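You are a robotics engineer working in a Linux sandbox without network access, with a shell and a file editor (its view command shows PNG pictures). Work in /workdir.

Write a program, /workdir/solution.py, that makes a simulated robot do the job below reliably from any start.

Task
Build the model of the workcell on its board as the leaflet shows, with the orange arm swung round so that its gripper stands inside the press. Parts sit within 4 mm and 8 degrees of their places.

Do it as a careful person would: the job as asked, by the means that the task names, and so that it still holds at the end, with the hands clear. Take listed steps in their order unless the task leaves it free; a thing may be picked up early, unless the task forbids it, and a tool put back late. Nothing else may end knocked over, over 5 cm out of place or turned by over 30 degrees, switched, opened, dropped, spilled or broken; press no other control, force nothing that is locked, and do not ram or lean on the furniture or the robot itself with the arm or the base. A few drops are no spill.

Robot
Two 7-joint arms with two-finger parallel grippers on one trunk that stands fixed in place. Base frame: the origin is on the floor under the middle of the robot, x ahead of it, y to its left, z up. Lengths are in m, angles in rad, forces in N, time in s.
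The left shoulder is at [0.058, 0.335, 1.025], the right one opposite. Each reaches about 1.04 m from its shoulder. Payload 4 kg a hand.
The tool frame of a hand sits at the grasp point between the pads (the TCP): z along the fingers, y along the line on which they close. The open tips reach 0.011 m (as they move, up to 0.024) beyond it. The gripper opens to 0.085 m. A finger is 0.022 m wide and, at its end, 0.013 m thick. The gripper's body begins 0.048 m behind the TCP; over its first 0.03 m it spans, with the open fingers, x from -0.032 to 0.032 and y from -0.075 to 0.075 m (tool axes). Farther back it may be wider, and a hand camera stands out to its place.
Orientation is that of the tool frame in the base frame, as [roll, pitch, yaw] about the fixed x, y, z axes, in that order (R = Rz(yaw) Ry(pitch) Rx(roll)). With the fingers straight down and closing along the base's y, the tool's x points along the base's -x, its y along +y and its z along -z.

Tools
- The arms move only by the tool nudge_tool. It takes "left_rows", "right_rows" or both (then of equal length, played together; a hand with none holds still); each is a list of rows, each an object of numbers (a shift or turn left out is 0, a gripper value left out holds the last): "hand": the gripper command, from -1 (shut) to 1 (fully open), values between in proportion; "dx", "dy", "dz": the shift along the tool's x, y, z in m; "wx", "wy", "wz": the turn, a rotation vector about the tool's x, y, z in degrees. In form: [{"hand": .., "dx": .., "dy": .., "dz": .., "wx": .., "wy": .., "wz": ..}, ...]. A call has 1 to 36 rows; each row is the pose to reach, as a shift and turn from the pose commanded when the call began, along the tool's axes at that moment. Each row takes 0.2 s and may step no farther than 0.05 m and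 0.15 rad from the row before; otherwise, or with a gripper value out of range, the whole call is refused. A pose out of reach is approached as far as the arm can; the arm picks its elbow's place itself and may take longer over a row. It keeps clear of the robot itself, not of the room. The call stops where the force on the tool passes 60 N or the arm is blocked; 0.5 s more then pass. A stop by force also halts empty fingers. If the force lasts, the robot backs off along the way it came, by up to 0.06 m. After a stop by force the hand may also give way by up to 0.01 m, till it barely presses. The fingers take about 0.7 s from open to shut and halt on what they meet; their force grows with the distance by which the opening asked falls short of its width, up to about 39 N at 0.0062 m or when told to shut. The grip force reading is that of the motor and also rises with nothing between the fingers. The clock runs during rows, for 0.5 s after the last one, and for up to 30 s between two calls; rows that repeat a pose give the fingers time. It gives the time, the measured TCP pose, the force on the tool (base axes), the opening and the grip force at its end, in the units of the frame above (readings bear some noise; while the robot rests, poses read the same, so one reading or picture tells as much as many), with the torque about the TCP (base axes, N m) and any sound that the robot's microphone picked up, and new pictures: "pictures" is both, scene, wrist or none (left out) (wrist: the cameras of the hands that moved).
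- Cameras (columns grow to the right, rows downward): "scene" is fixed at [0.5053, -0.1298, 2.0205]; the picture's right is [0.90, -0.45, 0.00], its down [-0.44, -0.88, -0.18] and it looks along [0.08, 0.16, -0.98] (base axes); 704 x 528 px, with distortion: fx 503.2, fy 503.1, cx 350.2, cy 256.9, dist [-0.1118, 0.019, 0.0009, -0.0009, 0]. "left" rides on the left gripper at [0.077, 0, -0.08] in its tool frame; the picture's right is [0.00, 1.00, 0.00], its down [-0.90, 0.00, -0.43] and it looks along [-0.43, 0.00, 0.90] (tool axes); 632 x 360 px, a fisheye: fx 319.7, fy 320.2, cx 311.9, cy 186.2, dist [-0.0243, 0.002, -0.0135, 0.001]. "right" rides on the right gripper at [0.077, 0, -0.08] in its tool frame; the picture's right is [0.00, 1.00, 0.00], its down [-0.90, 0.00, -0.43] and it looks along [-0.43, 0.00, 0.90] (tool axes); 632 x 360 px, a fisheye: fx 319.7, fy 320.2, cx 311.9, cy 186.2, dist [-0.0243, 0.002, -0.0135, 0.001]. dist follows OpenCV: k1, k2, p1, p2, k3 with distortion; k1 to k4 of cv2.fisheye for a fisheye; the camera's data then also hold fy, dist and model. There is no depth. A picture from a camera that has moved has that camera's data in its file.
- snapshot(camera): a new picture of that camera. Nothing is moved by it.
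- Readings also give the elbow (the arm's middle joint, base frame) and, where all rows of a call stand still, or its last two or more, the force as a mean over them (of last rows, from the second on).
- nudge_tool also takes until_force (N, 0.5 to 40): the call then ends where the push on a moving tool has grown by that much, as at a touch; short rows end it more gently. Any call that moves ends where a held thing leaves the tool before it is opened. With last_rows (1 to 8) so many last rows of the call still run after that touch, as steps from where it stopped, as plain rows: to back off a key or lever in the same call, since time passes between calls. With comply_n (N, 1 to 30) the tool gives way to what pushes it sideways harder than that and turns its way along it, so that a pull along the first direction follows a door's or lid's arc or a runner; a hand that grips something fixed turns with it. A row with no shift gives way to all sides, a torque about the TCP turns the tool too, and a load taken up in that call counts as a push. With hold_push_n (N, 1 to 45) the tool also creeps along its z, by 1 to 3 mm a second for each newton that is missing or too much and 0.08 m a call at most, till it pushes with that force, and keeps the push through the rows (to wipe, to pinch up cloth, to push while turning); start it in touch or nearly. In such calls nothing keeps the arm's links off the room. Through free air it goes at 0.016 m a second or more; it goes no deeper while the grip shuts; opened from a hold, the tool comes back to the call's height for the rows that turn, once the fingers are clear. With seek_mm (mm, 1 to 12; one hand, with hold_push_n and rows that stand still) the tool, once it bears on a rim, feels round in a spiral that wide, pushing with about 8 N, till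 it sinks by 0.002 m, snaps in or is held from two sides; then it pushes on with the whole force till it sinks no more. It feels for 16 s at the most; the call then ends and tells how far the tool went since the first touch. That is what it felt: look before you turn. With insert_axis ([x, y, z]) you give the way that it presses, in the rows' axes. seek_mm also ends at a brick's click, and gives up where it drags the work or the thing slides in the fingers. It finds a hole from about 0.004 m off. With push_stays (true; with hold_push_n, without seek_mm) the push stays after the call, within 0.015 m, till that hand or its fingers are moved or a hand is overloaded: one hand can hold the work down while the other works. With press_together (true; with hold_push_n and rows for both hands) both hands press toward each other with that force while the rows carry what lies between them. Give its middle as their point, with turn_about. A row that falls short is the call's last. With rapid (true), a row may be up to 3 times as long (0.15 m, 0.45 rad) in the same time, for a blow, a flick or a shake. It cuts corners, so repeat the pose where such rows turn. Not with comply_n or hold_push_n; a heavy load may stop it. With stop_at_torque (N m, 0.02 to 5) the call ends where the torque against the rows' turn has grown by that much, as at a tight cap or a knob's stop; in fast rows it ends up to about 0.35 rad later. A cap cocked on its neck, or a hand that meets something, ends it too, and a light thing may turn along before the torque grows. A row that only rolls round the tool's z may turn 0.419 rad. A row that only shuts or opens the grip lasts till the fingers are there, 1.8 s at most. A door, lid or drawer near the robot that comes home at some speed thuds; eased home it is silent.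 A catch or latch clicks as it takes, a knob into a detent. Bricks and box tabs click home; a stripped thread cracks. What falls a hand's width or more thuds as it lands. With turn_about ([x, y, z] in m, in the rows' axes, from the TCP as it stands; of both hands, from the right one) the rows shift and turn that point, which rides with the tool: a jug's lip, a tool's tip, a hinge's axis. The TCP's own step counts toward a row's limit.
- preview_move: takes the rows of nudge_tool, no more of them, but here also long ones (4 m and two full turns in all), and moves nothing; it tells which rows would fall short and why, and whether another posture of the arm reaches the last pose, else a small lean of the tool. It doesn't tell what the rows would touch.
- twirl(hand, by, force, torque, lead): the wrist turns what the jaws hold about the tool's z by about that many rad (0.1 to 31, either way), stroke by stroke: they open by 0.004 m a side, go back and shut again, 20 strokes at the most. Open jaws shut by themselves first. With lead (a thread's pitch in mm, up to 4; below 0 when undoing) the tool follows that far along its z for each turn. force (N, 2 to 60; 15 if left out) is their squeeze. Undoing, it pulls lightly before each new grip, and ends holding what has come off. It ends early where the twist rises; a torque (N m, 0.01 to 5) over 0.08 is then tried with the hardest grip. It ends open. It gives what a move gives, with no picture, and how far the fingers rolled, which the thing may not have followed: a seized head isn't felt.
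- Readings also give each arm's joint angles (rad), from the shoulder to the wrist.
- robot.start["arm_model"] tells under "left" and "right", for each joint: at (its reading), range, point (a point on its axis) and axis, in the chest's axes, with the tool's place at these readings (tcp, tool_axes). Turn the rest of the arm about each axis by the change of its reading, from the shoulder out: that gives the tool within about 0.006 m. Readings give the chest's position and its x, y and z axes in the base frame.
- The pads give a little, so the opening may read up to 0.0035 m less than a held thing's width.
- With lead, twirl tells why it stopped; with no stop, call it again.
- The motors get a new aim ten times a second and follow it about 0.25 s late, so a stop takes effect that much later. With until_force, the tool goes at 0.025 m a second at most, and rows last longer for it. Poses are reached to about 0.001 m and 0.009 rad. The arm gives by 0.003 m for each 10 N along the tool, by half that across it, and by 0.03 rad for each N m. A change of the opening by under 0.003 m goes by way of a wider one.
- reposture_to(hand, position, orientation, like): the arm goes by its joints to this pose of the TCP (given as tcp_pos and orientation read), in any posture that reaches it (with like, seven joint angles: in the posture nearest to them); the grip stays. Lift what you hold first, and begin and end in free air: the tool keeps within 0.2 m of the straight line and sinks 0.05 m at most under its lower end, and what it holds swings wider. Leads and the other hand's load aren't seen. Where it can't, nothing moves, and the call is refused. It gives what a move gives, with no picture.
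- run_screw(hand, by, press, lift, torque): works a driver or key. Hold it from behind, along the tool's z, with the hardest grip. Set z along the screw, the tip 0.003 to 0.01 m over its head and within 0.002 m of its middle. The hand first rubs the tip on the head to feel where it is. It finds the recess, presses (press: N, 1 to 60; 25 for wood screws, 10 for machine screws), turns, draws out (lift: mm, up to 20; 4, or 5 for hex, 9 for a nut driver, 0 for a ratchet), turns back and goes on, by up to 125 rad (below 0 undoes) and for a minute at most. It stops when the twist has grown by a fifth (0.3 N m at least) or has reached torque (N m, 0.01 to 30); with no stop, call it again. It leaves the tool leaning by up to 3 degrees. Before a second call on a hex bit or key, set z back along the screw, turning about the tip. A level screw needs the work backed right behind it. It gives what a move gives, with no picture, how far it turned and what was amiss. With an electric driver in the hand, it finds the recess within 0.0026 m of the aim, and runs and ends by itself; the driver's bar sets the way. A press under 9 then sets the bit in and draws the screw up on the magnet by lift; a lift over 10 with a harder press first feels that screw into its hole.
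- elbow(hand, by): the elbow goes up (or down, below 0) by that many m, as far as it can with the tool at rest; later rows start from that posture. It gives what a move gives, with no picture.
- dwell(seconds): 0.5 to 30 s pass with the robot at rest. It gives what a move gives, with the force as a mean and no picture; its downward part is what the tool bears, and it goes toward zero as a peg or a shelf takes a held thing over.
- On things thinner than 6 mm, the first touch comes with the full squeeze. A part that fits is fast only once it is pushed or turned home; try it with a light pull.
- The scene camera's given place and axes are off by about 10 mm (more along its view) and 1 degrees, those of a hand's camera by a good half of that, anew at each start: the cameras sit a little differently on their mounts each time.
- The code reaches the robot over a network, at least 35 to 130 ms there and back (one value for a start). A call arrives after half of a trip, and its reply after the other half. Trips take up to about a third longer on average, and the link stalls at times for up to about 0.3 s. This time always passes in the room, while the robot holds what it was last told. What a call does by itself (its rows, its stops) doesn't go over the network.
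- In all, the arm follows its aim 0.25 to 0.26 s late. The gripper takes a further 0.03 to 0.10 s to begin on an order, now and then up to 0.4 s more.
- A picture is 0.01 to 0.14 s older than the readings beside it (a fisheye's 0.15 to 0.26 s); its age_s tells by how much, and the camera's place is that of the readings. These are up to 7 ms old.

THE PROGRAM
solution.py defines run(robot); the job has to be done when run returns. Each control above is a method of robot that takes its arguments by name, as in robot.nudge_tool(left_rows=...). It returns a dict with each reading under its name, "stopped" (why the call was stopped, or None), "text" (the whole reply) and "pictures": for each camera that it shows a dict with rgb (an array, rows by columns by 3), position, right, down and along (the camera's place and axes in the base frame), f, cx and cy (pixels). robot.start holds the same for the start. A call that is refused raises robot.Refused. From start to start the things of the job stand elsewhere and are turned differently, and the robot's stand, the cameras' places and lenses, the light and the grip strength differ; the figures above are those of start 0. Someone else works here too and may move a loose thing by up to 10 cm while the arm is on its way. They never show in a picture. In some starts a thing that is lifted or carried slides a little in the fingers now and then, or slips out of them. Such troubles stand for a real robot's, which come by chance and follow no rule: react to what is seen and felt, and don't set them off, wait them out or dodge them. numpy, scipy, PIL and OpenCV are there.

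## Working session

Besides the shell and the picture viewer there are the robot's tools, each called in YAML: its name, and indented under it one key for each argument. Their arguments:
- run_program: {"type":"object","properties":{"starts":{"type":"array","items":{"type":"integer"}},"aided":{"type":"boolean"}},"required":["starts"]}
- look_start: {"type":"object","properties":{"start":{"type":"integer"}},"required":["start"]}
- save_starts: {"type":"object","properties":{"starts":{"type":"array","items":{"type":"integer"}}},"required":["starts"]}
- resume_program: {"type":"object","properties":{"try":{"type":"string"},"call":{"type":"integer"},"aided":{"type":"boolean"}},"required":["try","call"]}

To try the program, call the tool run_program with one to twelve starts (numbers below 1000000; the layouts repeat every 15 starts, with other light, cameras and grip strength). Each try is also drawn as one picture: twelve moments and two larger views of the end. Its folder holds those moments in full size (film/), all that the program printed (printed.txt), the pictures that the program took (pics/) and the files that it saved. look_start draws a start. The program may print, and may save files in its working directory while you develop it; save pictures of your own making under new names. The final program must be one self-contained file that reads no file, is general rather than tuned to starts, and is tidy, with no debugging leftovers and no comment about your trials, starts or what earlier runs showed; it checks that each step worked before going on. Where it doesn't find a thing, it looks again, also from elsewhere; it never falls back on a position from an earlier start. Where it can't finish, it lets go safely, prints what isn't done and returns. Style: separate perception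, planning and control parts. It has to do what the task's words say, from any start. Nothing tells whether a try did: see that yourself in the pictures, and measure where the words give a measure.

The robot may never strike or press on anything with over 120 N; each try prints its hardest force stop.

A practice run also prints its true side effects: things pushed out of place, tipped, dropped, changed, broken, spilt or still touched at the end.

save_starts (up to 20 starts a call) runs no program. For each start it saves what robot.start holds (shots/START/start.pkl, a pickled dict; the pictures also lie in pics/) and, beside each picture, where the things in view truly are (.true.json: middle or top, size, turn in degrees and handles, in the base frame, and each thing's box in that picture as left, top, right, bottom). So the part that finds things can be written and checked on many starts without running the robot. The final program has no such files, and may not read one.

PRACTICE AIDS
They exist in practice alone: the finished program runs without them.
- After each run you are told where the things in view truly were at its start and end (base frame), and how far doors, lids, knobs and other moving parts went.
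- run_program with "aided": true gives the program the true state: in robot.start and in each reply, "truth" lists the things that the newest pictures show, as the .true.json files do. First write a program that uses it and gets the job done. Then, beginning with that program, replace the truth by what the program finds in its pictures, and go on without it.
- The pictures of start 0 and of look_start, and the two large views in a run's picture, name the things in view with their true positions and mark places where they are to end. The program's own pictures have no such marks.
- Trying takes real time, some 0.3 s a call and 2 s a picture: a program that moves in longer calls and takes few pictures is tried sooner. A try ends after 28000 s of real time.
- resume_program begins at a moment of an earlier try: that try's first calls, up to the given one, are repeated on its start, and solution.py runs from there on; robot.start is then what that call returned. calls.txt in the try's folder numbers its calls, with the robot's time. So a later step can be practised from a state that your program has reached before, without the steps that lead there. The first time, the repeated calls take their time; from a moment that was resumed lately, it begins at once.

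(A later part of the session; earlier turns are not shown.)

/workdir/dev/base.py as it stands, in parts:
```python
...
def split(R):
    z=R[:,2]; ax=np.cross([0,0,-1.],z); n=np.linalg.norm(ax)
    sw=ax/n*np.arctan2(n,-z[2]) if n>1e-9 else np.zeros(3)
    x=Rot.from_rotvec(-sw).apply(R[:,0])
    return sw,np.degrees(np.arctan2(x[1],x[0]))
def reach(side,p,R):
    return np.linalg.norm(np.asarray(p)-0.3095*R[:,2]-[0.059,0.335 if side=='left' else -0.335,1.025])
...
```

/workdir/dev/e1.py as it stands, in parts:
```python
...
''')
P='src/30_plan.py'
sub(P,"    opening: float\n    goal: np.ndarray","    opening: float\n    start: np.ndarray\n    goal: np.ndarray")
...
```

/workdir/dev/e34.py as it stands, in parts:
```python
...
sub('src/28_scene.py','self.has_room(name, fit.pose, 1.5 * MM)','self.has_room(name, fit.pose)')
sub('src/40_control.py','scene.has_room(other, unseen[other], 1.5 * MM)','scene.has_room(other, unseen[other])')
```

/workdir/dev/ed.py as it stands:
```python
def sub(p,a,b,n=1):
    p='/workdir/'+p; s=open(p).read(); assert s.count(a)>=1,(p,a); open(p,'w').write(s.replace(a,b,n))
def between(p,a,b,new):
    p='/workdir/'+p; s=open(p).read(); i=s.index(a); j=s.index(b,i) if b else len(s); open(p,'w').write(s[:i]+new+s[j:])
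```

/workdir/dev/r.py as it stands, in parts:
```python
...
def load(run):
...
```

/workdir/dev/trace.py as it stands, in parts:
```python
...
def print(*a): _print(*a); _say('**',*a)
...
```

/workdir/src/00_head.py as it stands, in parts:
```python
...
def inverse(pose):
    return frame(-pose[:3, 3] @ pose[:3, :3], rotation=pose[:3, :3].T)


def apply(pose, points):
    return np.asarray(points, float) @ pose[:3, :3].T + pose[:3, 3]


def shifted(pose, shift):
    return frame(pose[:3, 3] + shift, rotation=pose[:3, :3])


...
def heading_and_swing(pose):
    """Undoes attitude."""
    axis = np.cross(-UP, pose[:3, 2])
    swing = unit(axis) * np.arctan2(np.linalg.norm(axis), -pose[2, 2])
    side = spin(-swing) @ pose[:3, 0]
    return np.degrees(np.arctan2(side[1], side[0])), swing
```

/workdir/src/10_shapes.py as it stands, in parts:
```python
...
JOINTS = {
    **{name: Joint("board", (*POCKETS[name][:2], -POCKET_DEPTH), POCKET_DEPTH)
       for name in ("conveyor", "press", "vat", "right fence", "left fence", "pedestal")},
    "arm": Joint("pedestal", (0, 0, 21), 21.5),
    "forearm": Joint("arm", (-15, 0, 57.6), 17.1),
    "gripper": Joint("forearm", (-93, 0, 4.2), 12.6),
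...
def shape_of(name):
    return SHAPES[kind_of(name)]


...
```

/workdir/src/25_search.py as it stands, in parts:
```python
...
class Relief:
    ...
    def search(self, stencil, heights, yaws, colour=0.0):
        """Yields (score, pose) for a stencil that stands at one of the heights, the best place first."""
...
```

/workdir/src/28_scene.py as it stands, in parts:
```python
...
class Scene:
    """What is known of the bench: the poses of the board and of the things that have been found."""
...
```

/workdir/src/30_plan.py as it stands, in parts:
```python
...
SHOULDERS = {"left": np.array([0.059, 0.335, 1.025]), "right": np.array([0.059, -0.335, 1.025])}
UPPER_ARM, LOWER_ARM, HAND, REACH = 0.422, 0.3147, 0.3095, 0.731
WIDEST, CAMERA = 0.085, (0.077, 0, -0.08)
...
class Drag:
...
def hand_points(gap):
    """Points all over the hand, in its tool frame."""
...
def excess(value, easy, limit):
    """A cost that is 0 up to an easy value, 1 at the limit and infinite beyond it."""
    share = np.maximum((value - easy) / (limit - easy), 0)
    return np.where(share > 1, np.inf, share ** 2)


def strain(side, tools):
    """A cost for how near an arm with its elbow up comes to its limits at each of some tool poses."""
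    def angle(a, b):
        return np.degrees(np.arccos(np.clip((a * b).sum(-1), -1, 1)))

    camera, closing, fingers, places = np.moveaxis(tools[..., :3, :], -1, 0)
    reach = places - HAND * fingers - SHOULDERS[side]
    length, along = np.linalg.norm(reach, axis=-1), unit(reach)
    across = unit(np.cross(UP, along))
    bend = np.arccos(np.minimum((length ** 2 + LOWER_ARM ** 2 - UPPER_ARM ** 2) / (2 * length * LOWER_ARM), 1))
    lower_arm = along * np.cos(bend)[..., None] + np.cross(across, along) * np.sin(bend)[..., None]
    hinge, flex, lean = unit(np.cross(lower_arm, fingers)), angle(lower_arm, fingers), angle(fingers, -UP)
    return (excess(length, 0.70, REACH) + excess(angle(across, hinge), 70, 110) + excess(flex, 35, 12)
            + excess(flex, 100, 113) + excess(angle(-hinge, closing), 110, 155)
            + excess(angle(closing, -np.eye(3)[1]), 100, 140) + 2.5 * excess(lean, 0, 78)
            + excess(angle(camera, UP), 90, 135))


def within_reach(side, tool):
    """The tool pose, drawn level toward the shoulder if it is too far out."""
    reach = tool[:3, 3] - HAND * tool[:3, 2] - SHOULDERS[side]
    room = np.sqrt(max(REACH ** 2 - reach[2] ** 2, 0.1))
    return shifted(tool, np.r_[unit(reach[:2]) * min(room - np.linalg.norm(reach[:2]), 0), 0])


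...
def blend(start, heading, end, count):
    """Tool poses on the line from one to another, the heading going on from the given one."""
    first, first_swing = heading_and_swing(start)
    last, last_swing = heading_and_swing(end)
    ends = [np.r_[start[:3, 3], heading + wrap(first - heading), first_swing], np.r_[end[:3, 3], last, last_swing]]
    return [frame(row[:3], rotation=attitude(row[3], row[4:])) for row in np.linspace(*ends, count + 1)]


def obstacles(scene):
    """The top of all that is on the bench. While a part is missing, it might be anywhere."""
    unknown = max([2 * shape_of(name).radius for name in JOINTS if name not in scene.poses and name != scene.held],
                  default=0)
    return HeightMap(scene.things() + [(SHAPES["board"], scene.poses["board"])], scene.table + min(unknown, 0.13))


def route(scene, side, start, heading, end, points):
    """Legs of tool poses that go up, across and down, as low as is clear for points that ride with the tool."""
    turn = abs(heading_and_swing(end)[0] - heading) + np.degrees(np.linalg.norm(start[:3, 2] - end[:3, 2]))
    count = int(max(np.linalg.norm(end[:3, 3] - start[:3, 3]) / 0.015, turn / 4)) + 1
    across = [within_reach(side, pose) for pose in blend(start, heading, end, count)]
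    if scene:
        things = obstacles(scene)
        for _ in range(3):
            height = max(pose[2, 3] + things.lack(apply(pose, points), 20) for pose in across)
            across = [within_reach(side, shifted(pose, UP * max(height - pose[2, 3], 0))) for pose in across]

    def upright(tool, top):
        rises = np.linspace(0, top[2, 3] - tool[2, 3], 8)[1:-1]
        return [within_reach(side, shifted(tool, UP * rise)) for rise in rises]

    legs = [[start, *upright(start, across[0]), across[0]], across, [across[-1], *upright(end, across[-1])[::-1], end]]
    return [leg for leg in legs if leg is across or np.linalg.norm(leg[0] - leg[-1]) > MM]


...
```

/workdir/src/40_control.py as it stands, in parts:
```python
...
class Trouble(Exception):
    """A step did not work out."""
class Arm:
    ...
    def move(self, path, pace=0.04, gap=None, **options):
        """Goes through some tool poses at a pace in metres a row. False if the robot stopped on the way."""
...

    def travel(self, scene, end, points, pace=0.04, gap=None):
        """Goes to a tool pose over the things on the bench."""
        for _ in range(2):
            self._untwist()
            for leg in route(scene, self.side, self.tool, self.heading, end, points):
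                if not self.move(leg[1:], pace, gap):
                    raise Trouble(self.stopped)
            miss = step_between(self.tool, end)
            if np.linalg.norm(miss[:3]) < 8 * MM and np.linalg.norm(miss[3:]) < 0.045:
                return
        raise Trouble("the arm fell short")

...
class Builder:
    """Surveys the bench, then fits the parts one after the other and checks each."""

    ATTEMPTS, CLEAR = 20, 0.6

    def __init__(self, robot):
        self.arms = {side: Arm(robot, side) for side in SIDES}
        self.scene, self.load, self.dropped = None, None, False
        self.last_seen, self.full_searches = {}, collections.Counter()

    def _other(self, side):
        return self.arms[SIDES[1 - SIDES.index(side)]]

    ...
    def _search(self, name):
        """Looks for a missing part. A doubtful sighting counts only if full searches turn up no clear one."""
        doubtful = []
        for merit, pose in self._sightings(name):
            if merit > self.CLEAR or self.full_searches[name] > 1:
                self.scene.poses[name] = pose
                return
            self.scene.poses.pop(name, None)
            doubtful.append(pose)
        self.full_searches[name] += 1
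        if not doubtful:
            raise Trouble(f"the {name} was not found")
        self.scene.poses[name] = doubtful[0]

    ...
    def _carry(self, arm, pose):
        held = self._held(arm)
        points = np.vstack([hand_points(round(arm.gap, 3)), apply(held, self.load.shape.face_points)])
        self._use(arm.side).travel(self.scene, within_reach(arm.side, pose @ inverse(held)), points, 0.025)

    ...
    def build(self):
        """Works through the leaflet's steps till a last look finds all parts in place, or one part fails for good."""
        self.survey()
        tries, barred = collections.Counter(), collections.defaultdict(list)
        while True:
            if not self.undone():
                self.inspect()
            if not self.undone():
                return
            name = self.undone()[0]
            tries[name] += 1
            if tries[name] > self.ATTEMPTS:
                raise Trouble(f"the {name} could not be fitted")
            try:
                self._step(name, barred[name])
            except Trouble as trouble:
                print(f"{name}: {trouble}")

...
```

View /workdir/runs/033_start101/film.png

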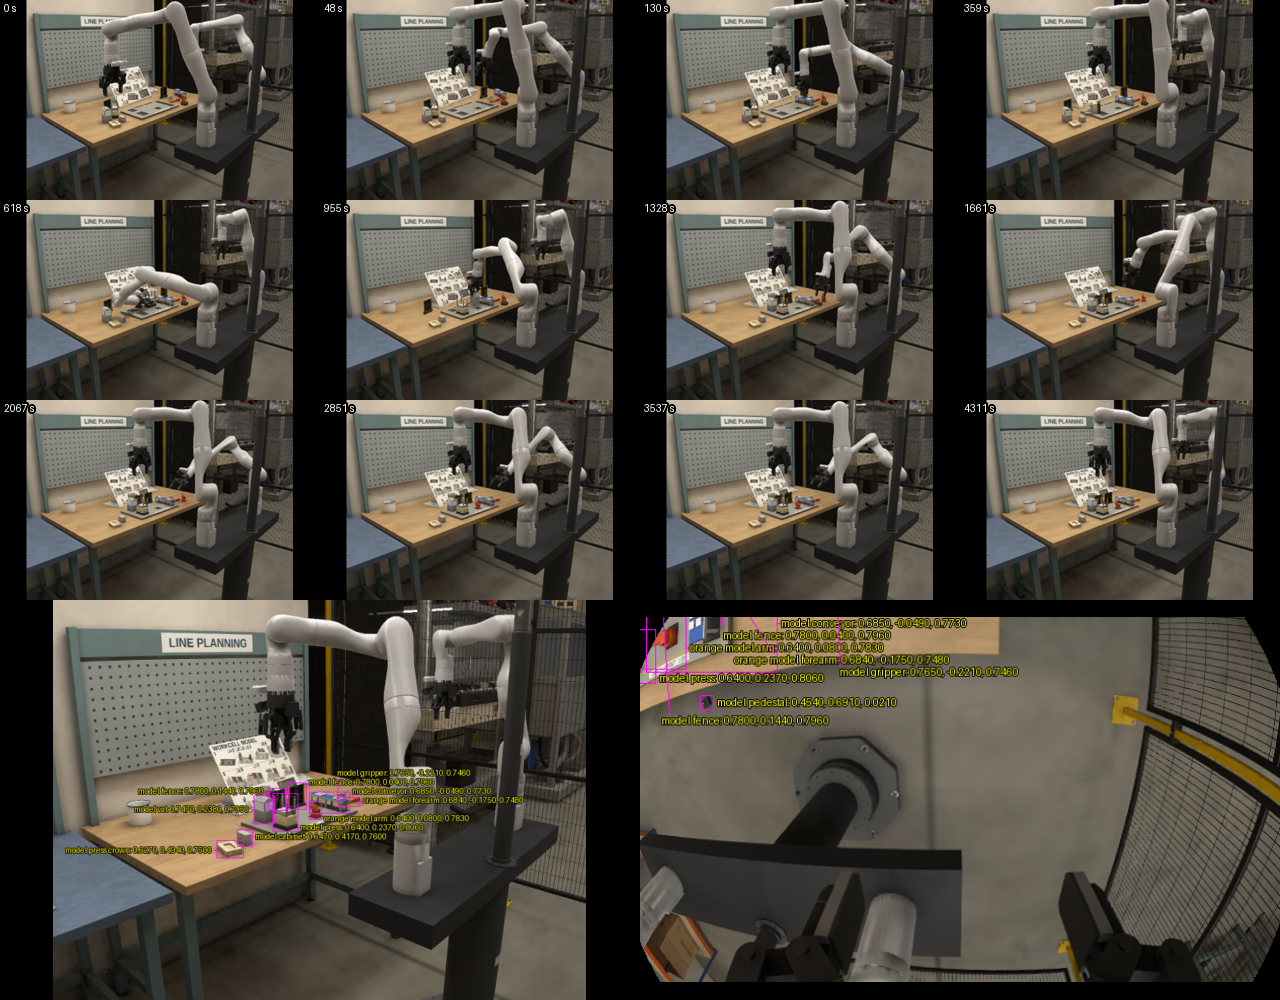

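```bash
cd /workdir && awk '$2>1130 && $2<1420 && $4=="snapshot"{printf "%s:%s ",$1,$2}' runs/033_start101/calls.txt; echo; python - <<'EOF'
import glob,re,json,cv2,numpy as np
calls={int(l.split()[0]):float(l.split()[1]) for l in open('/workdir/runs/033_start101/calls.txt')}
fs=sorted(glob.glob('/workdir/runs/033_start101/pics/*.png'),key=lambda f:int(f.split('/')[-1].split('_')[0]))
sel=[f for f in fs if 1130<calls.get(int(f.split('/')[-1].split('_')[0]),0)<1420]
print([f.split('/')[-1][:-4] for f in sel])
ims=[]
for f in sel[:36]:
    im=cv2.resize(cv2.imread(f),(316,180),interpolation=cv2.INTER_AREA); n=int(f.split('/')[-1].split('_')[0])
    p=json.load(open(f[:-4]+'.json'))['position']
    cv2.putText(im,f"{f.split('/')[-1][:-4]} {calls.get(n,0):.0f}s {p[0]:.2f},{p[1]:.2f},{p[2]:.2f}",(3,12),0,0.42,(0,255,255),1); ims.append(im)
while len(ims)%6: ims.append(ims[0]*0)
cv2.imwrite('/workdir/v/a.png',np.vstack([np.hstack(ims[i:i+6]) for i in range(0,len(ims),6)]))
EOF
```

```text
460:1130.7 463:1133.6 465:1134.8 471:1143.3 473:1144.5 478:1161.1 482:1166.8 488:1178.8 490:1180.0 493:1191.6 495:1192.8 501:1210.5 503:1211.7 508:1230.6 512:1237.1 518:1247.0 521:1250.0 525:1262.9 528:1267.1 532:1272.3 535:1300.7 538:1305.1 542:1314.2 545:1318.5 549:1328.6 553:1335.1 559:1344.2 562:1348.7 566:1356.8 569:1361.1 572:1369.7 575:1372.6 578:1383.5 581:1387.6 
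['461_right', '464_right', '467_right', '470_right', '474_right', '477_right', '481_left', '484_left', '489_right', '493_right', '499_right', '501_left', '504_right', '506_left', '510_right', '512_left', '518_right', '520_left', '525_left', '529_left', '535_left', '537_right', '540_left', '543_right', '549_left', '551_right', '556_left', '560_left', '566_left', '569_left', '574_right', '577_right', '581_right']
```

View /workdir/v/a.png

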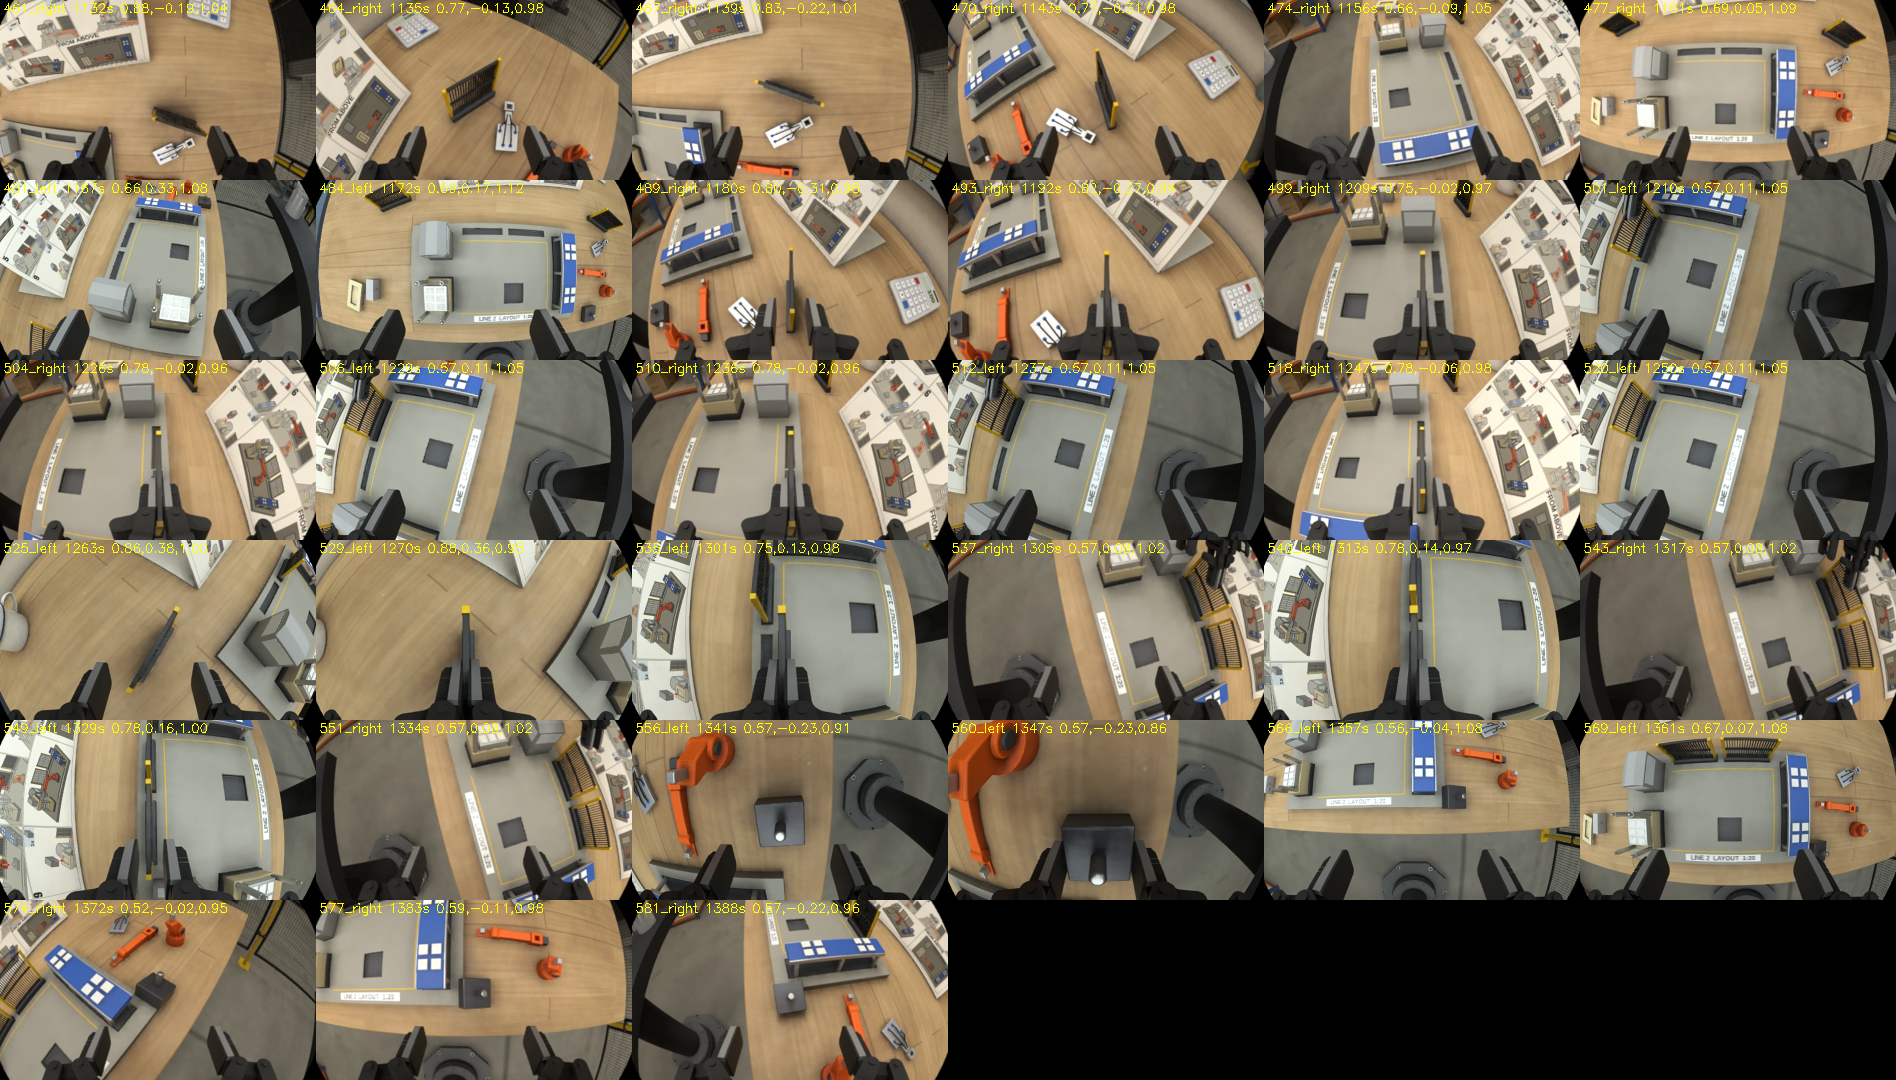

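```bash
cd /workdir && python - <<'EOF'
import glob,re,json,cv2,numpy as np
fs=sorted(glob.glob('/workdir/runs/033_start101/pics/*.png'),key=lambda f:int(f.split('/')[-1].split('_')[0]))
sel=[f for f in fs if 582<=int(f.split('/')[-1].split('_')[0])]
ims=[]
for f in sel[:18]:
    im=cv2.resize(cv2.imread(f),(316,180),interpolation=cv2.INTER_AREA)
    p=json.load(open(f[:-4]+'.json'))['position']
    cv2.putText(im,f"{f.split('/')[-1][:-4]} {p[0]:.2f},{p[1]:.2f},{p[2]:.2f}",(3,12),0,0.42,(0,255,255),1); ims.append(im)
cv2.imwrite('/workdir/v/a.png',np.vstack([np.hstack(ims[i:i+6]) for i in range(0,len(ims),6)]))
# runs of pictures by arm, to find the false check
print(' '.join(f.split('/')[-1][:-4].replace('_left','l').replace('_right','r') for f in sel[:190]))
EOF
```

```text
584r 587r 591l 594l 599r 603r 609r 612r 616l 619l 622l 625l 628l 631l 635l 638l 641l 644l 647l 651r 654r 657r 660r 663r 666r 669r 674l 677l 680l 683l 686l 689l 692l 695l 698l 701l 704l 709r 712r 715r 718r 721r 724r 727r 731l 734l 737l 740l 743l 747l 750l 753l 756l 759l 762l 766r 769r 772r 775r 778r 782r 785r 789l 792l 795l 798l 801l 804l 807l 811l 814l 819l 822l 825l 828l 831l 835r 838r 841r 844r 847r 850r 853r 857l 860l 864l 867l 870l 873l 876l 879l 882l 885l 888l 892r 895r 898r 901r 904r 908r 911r 915l 918l 922l 925l 928l 932l 935l 939r 942r 947l 951l 954l 958r 962r 966r 970r 973r 976r 979r 982r 986r 990r 995r 998r 1001r 1007r 1013r 1016r 1020l 1023l 1026l 1029l 1032l 1035l 1038l 1041l 1044l 1048l 1051l 1054l 1057l 1060l 1064r 1067r 1070r 1073r 1076r 1081l 1085l 1088l 1092r 1095r 1099l 1102l 1105l 1109l 1112l 1115l 1118l 1121l 1124l 1127l 1130l 1133l 1137r 1140r 1143r 1146r 1149r 1155l 1160l 1163l 1167r 1170r 1174l 1177l 1180l 1183l 1186l 1189l 1192l 1195l 1198l 1202r 1205r 1208r 1211r 1214r 1218r
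```

View /workdir/v/a.png

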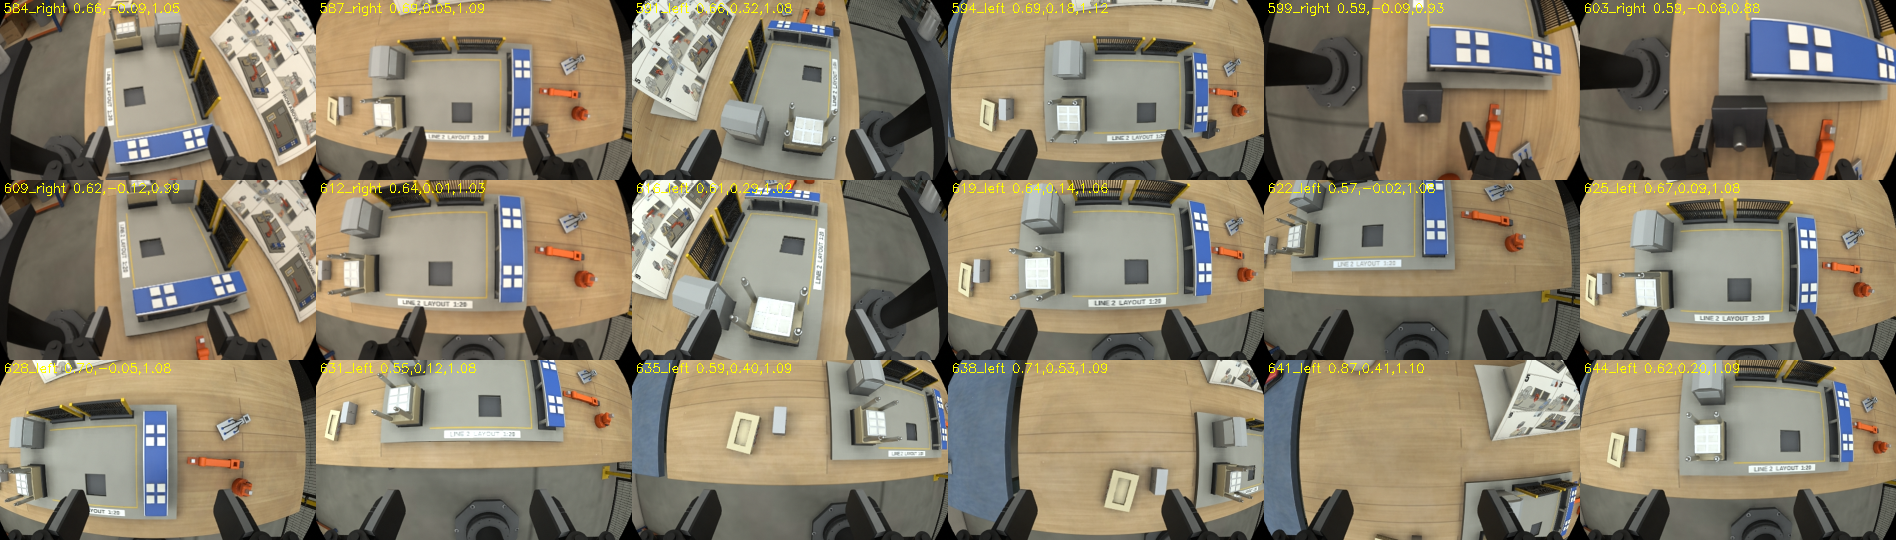

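```bash
cd /workdir && python - <<'EOF'
import glob,re,json,cv2,numpy as np
fs=sorted(glob.glob('/workdir/runs/033_start101/pics/*.png'),key=lambda f:int(f.split('/')[-1].split('_')[0]))
sel=[f for f in fs if 908<=int(f.split('/')[-1].split('_')[0])<=1013]
ims=[]
for f in sel[:30]:
    im=cv2.resize(cv2.imread(f),(316,180),interpolation=cv2.INTER_AREA)
    p=json.load(open(f[:-4]+'.json'))['position']
    cv2.putText(im,f"{f.split('/')[-1][:-4]} {p[0]:.2f},{p[1]:.2f},{p[2]:.2f}",(3,12),0,0.42,(0,255,255),1); ims.append(im)
while len(ims)%6: ims.append(ims[0]*0)
cv2.imwrite('/workdir/v/a.png',np.vstack([np.hstack(ims[i:i+6]) for i in range(0,len(ims),6)]))
EOF
grep -h "check pedestal\|fit check _check pedestal" runs/02[7-9]*/trace.txt runs/03[0-2]*/trace.txt | grep -v "check pedestal" | awk '{for(i=1;i<=NF;i++) if($i=="pedestal") printf "%s ",$(i+1)}'; grep -h "fit check _check pedestal" runs/02[7-9]*/trace.txt runs/03[0-2]*/trace.txt | sed 's/.*pedestal \([0-9./]*\).*/\1/' | sort | tr '\n' ' '
```

```text
0.32/125 0.34/637 0.35/646 0.58/203 0.60/214 0.61/209 0.62/187 0.62/215 0.63/209 0.63/214 0.65/197 0.66/212 0.66/214 0.67/207 0.67/211 0.68/190 0.68/210 0.68/214 0.68/214 0.69/209 0.69/211 0.71/214 0.72/185 0.72/215 0.73/215 0.74/189 0.74/206 0.74/212 0.74/215 0.74/672 0.75/204 0.76/127 0.76/190 0.77/127 0.78/192 0.79/188 0.81/189 0.81/192 0.81/193 0.81/209 0.83/190 0.88/189 0.88/198 0.90/198 0.92/190 
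```

View /workdir/v/a.png

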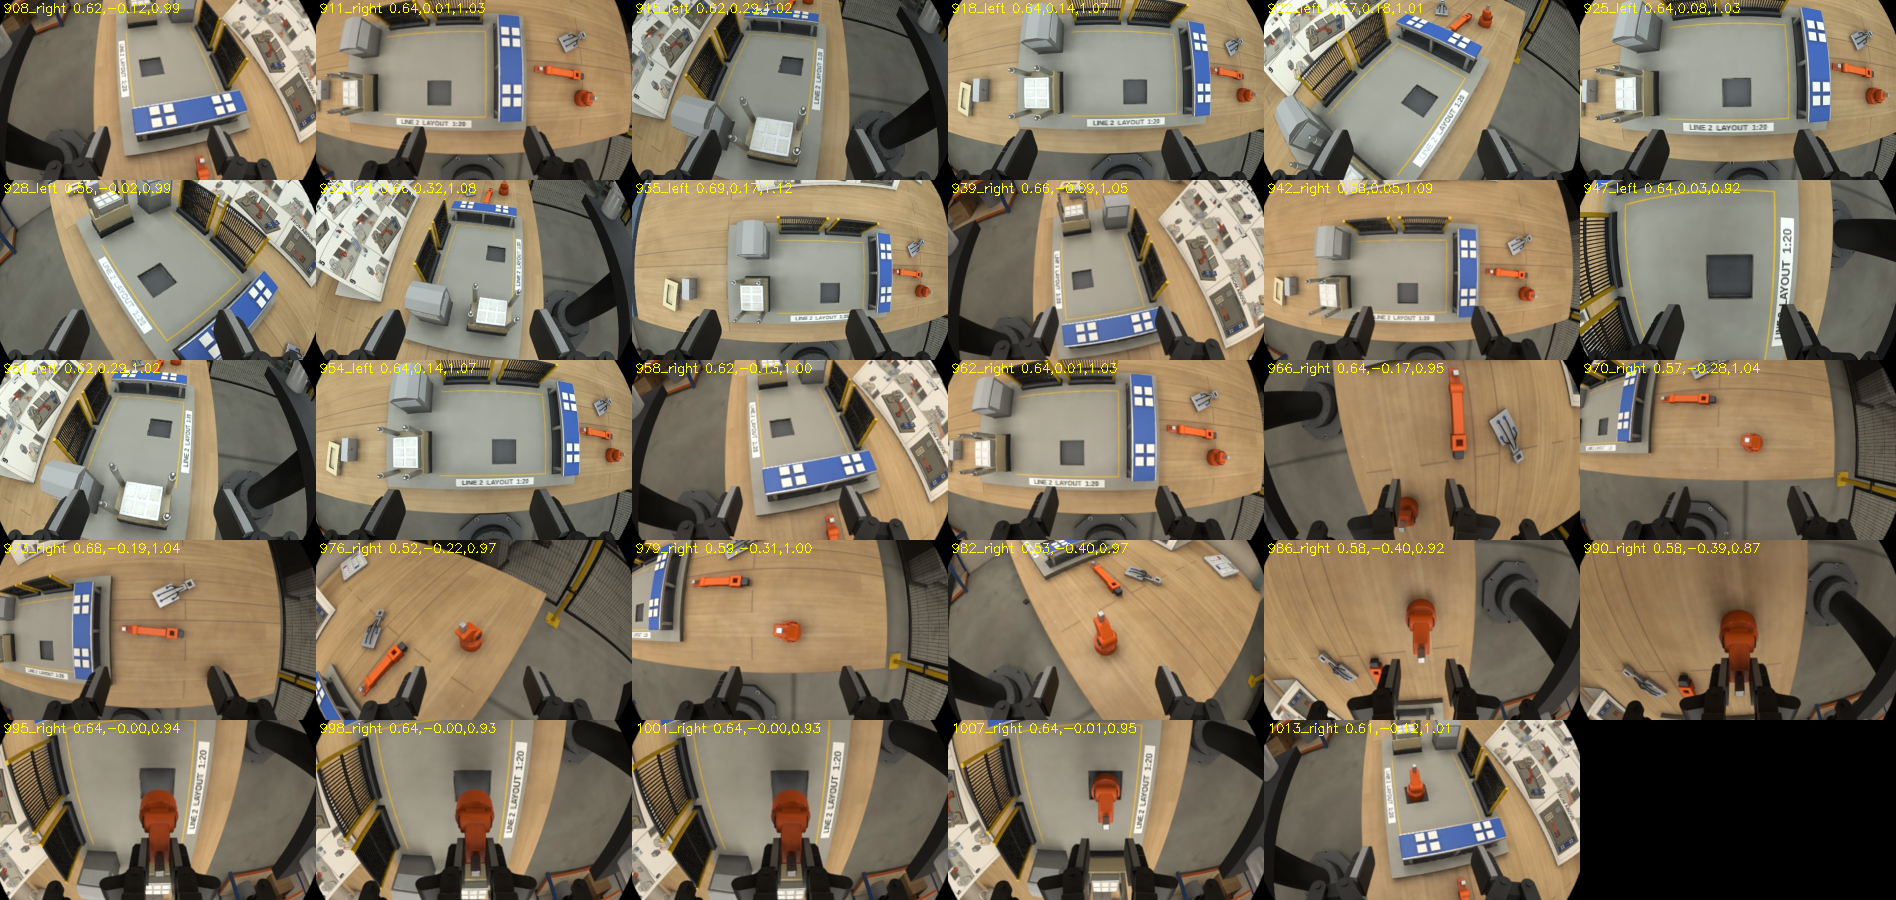

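```bash
cd /workdir && python - <<'EOF'
import glob,re,collections,numpy as np
S=collections.defaultdict(list)
for f in glob.glob('runs/02[6-9]*/trace.txt')+glob.glob('runs/03[0-2]*/trace.txt'):
    last=None
    for l in open(f):
        if m:=re.search(r'fit check _check (\w+) ([\d.]+)/(\d+)',l): last=m
        elif (m:=re.search(r'\] check (.*?) (True|False) (\d+)',l)) and last:
            S[last[1],m[2],'found' if 'ERR' in l else 'none'].append(float(last[2]))
for k in sorted(S): print(k,len(S[k]),sorted(S[k])[:7] if k[1]=='True' else sorted(S[k])[-8:])
EOF
cd dev && cat > e35.py <<'EOF'
from ed import *
sub('src/30_plan.py','''UPPER_ARM, LOWER_ARM, HAND, REACH = 0.422, 0.3147, 0.3095, 0.731''','''UPPER_ARM, LOWER_ARM, HAND, EASY_REACH, REACH = 0.422, 0.3147, 0.3095, 0.7, 0.731''')
sub('src/30_plan.py','''    return (excess(length, 0.70, REACH) + excess(angle(across, hinge), 70, 110) + excess(flex, 35, 12)''','''    return (excess(length, EASY_REACH, REACH) + excess(angle(across, hinge), 70, 110) + excess(flex, 35, 12)''')
sub('src/30_plan.py','''def obstacles(scene):''','''def inland(side, tools, depth):
    """A line of tool poses, bowed away from the bench's front edge toward a depth, as far as is easy to reach."""
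    places, fingers = np.array(tools)[:, :3, 3], np.array(tools)[:, :3, 2]
    wrists = places - HAND * fingers - SHOULDERS[side]
    limits = [end[0] + 1.5 * np.abs(places[:, 1] - end[1]) for end in places[[0, -1]]]
    limits.append(places[:, 0] - wrists[:, 0] + np.sqrt(np.maximum(EASY_REACH ** 2 - (wrists[:, 1:] ** 2).sum(1), 0)))
    bows = np.minimum(np.min(limits, axis=0), depth) - places[:, 0]
    return [shifted(tool, [max(bow, 0), 0, 0]) for tool, bow in zip(tools, bows)]


def obstacles(scene):''')
sub('src/30_plan.py','''def route(scene, side, start, heading, end, points):
    """Legs of tool poses that go up, across and down, as low as is clear for points that ride with the tool."""
''','''def route(scene, side, start, heading, end, points, laden=False):
    """Legs of tool poses that go up, across and down, as low as is clear for points that ride with the tool.

    A laden hand keeps away from the bench's edge, so that what slips from it stays on the bench."""
''')
sub('src/30_plan.py','''    across = [within_reach(side, pose) for pose in blend(start, heading, end, count)]
''','''    across = [within_reach(side, pose) for pose in blend(start, heading, end, count)]
    if laden:
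        across = inland(side, across, scene.poses["board"][0, 3])
''')
sub('src/40_control.py','''    def travel(self, scene, end, points, pace=0.04, gap=None):''','''    def travel(self, scene, end, points, gap=None, laden=False):''')
sub('src/40_control.py','''            for leg in route(scene, self.side, self.tool, self.heading, end, points):
                if not self.move(leg[1:], pace, gap):''','''            for leg in route(scene, self.side, self.tool, self.heading, end, points, laden):
                if not self.move(leg[1:], 0.025 if laden else 0.04, gap):''')
sub('src/40_control.py','''pose @ inverse(held)), points, 0.025)''','''pose @ inverse(held)), points, laden=True)''')
sub('src/40_control.py','''    ATTEMPTS, CLEAR = 20, 0.6
''','''    ATTEMPTS, SEARCHES, CLEAR = 20, 3, 0.6
''')
sub('src/40_control.py','''            if tries[name] > self.ATTEMPTS:
                raise Trouble(f"the {name} could not be fitted")
''','''            if tries[name] > self.ATTEMPTS:
                raise Trouble(f"the {name} could not be fitted")
            if lost := [other for other in JOINTS if self.vain_searches[other] >= self.SEARCHES]:
                raise Trouble(f"the {lost[0]} does not show anywhere on the bench")
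''')
sub('src/40_control.py','''        if not doubtful:
            raise Trouble(f"the {name} was not found")''','''        if not doubtful:
            self.vain_searches[name] += 1
            raise Trouble(f"the {name} was not found")''')
sub('src/40_control.py','''        self.last_seen, self.full_searches = {}, collections.Counter()
''','''        self.last_seen, self.full_searches, self.vain_searches = {}, collections.Counter(), collections.Counter()
''')
EOF
python e35.py; grep -n "travel(" ../src/*.py; awk 'length>120' ../src/*.py
cat > g11.py <<'EOF'
from r import *
for run in ('032_start96','031_start90'):
    V=pickle.load(open(f'/workdir/runs/{run}/log.pkl','rb'))['views']
    for a,b in zip(V,V[1:]):
        if a['load'] and b['load'] and a['side']==b['side'] and np.linalg.norm((a['tool']-b['tool'])[:2,3])>0.08:
            s=Scene(a['poses']['board']); s.poses=dict(a['poses']); s.held=name=a['load'][0]
            held=inverse(a['tool'])@a['pose']@a['load'][1]; pts=np.vstack([hand_points(round(a['gap'],3)),apply(held,shape_of(name).face_points)])
            out=[]
            for laden in (False,True):
                legs=route(s,a['side'],a['tool'],heading_and_swing(a['tool'])[0],b['tool'],pts,laden); ac=max(legs,key=lambda l:np.linalg.norm((l[0]-l[-1])[:2,3])); P=np.array(ac)
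                out.append(f"z{P[0,2,3]:.3f} x{P[::max(1,len(P)//5),0,3]} strain{strain(a['side'],P).max():.1f} step{np.linalg.norm(np.diff(P[:,:3,3],axis=0),axis=1).max():.3f} end{np.linalg.norm(legs[-1][-1]-b['tool']):.0e}")
            print(name,a['side'],*out,sep=' | ')
EOF
python g11.py
```

```text
('arm', 'False', 'found') 1 [0.88]
('arm', 'False', 'none') 1 [0.33]
('arm', 'True', 'found') 41 [0.47, 0.52, 0.6, 0.6, 0.61, 0.61, 0.61]
('cabinet', 'False', 'found') 1 [0.67]
('cabinet', 'True', 'found') 40 [0.47, 0.64, 0.68, 0.69, 0.69, 0.73, 0.73]
('conveyor', 'False', 'none') 2 [0.12, 0.19]
('conveyor', 'True', 'found') 35 [0.64, 0.67, 0.72, 0.73, 0.74, 0.74, 0.74]
('crown', 'True', 'found') 40 [0.71, 0.75, 0.76, 0.76, 0.77, 0.77, 0.77]
('fence', 'False', 'none') 15 [0.37, 0.38, 0.38, 0.39, 0.41, 0.48, 0.49, 0.51]
('fence', 'True', 'found') 69 [0.67, 0.7, 0.7, 0.7, 0.7, 0.71, 0.72]
('forearm', 'False', 'found') 3 [0.54, 0.81, 0.86]
('forearm', 'False', 'none') 1 [0.25]
('forearm', 'True', 'found') 82 [0.58, 0.61, 0.62, 0.62, 0.63, 0.63, 0.64]
('gripper', 'True', 'found') 40 [0.86, 0.86, 0.87, 0.87, 0.88, 0.88, 0.88]
('pedestal', 'False', 'found') 2 [0.34, 0.62]
('pedestal', 'False', 'none') 2 [0.32, 0.35]
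('pedestal', 'True', 'found') 41 [0.58, 0.6, 0.61, 0.62, 0.63, 0.63, 0.65]
('press', 'False', 'none') 1 [0.12]
('press', 'True', 'found') 48 [0.54, 0.55, 0.56, 0.57, 0.58, 0.59, 0.59]
('vat', 'True', 'found') 35 [0.5, 0.5, 0.57, 0.57, 0.58, 0.59, 0.59]
../src/40_control.py:71:    def travel(self, scene, end, points, gap=None, laden=False):
../src/40_control.py:101:            self.travel(scene, self.rest, hand_points(WIDEST))
../src/40_control.py:126:        arm.travel(self.scene, pose, hand_points(WIDEST), gap=WIDEST)
../src/40_control.py:290:            arm.travel(scene, within_reach(arm.side, back), hand, gap=transfer.opening)
../src/40_control.py:340:        taker.travel(self.scene, drawn_back(pose @ onward.grip.pose, 0.11), hand_points(WIDEST), gap=onward.opening)
../src/40_control.py:357:        self._use(arm.side).travel(self.scene, within_reach(arm.side, pose @ inverse(held)), points, laden=True)
../src/40_control.py:364:        other.travel(self.scene, pose, hand_points(WIDEST), gap=WIDEST)
../src/40_control.py:542:        arm.travel(self.scene, above, hand_points(drag.gap), gap=drag.gap)
arm | left | z0.869 x[0.68 0.68 0.67 0.66 0.65 0.64] strain0.6 step0.005 end2e-16 | z0.869 x[0.68 0.69 0.69 0.69 0.69 0.64] strain0.6 step0.009 end2e-16
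pedestal | left | z0.897 x[0.69 0.68 0.67 0.66 0.65 0.64] straininf step0.004 end0e+00 | z0.897 x[0.69 0.68 0.68 0.68 0.68 0.65] straininf step0.006 end0e+00
pedestal | right | z0.882 x[0.68 0.67 0.66 0.65 0.65 0.64] straininf step0.005 end0e+00 | z0.880 x[0.68 0.68 0.68 0.68 0.68 0.64] straininf step0.008 end0e+00
forearm | left | z0.888 x[0.66 0.65 0.65 0.65 0.64] strain1.1 step0.008 end0e+00 | z0.888 x[0.66 0.68 0.68 0.68 0.68] strain1.1 step0.014 end0e+00
```

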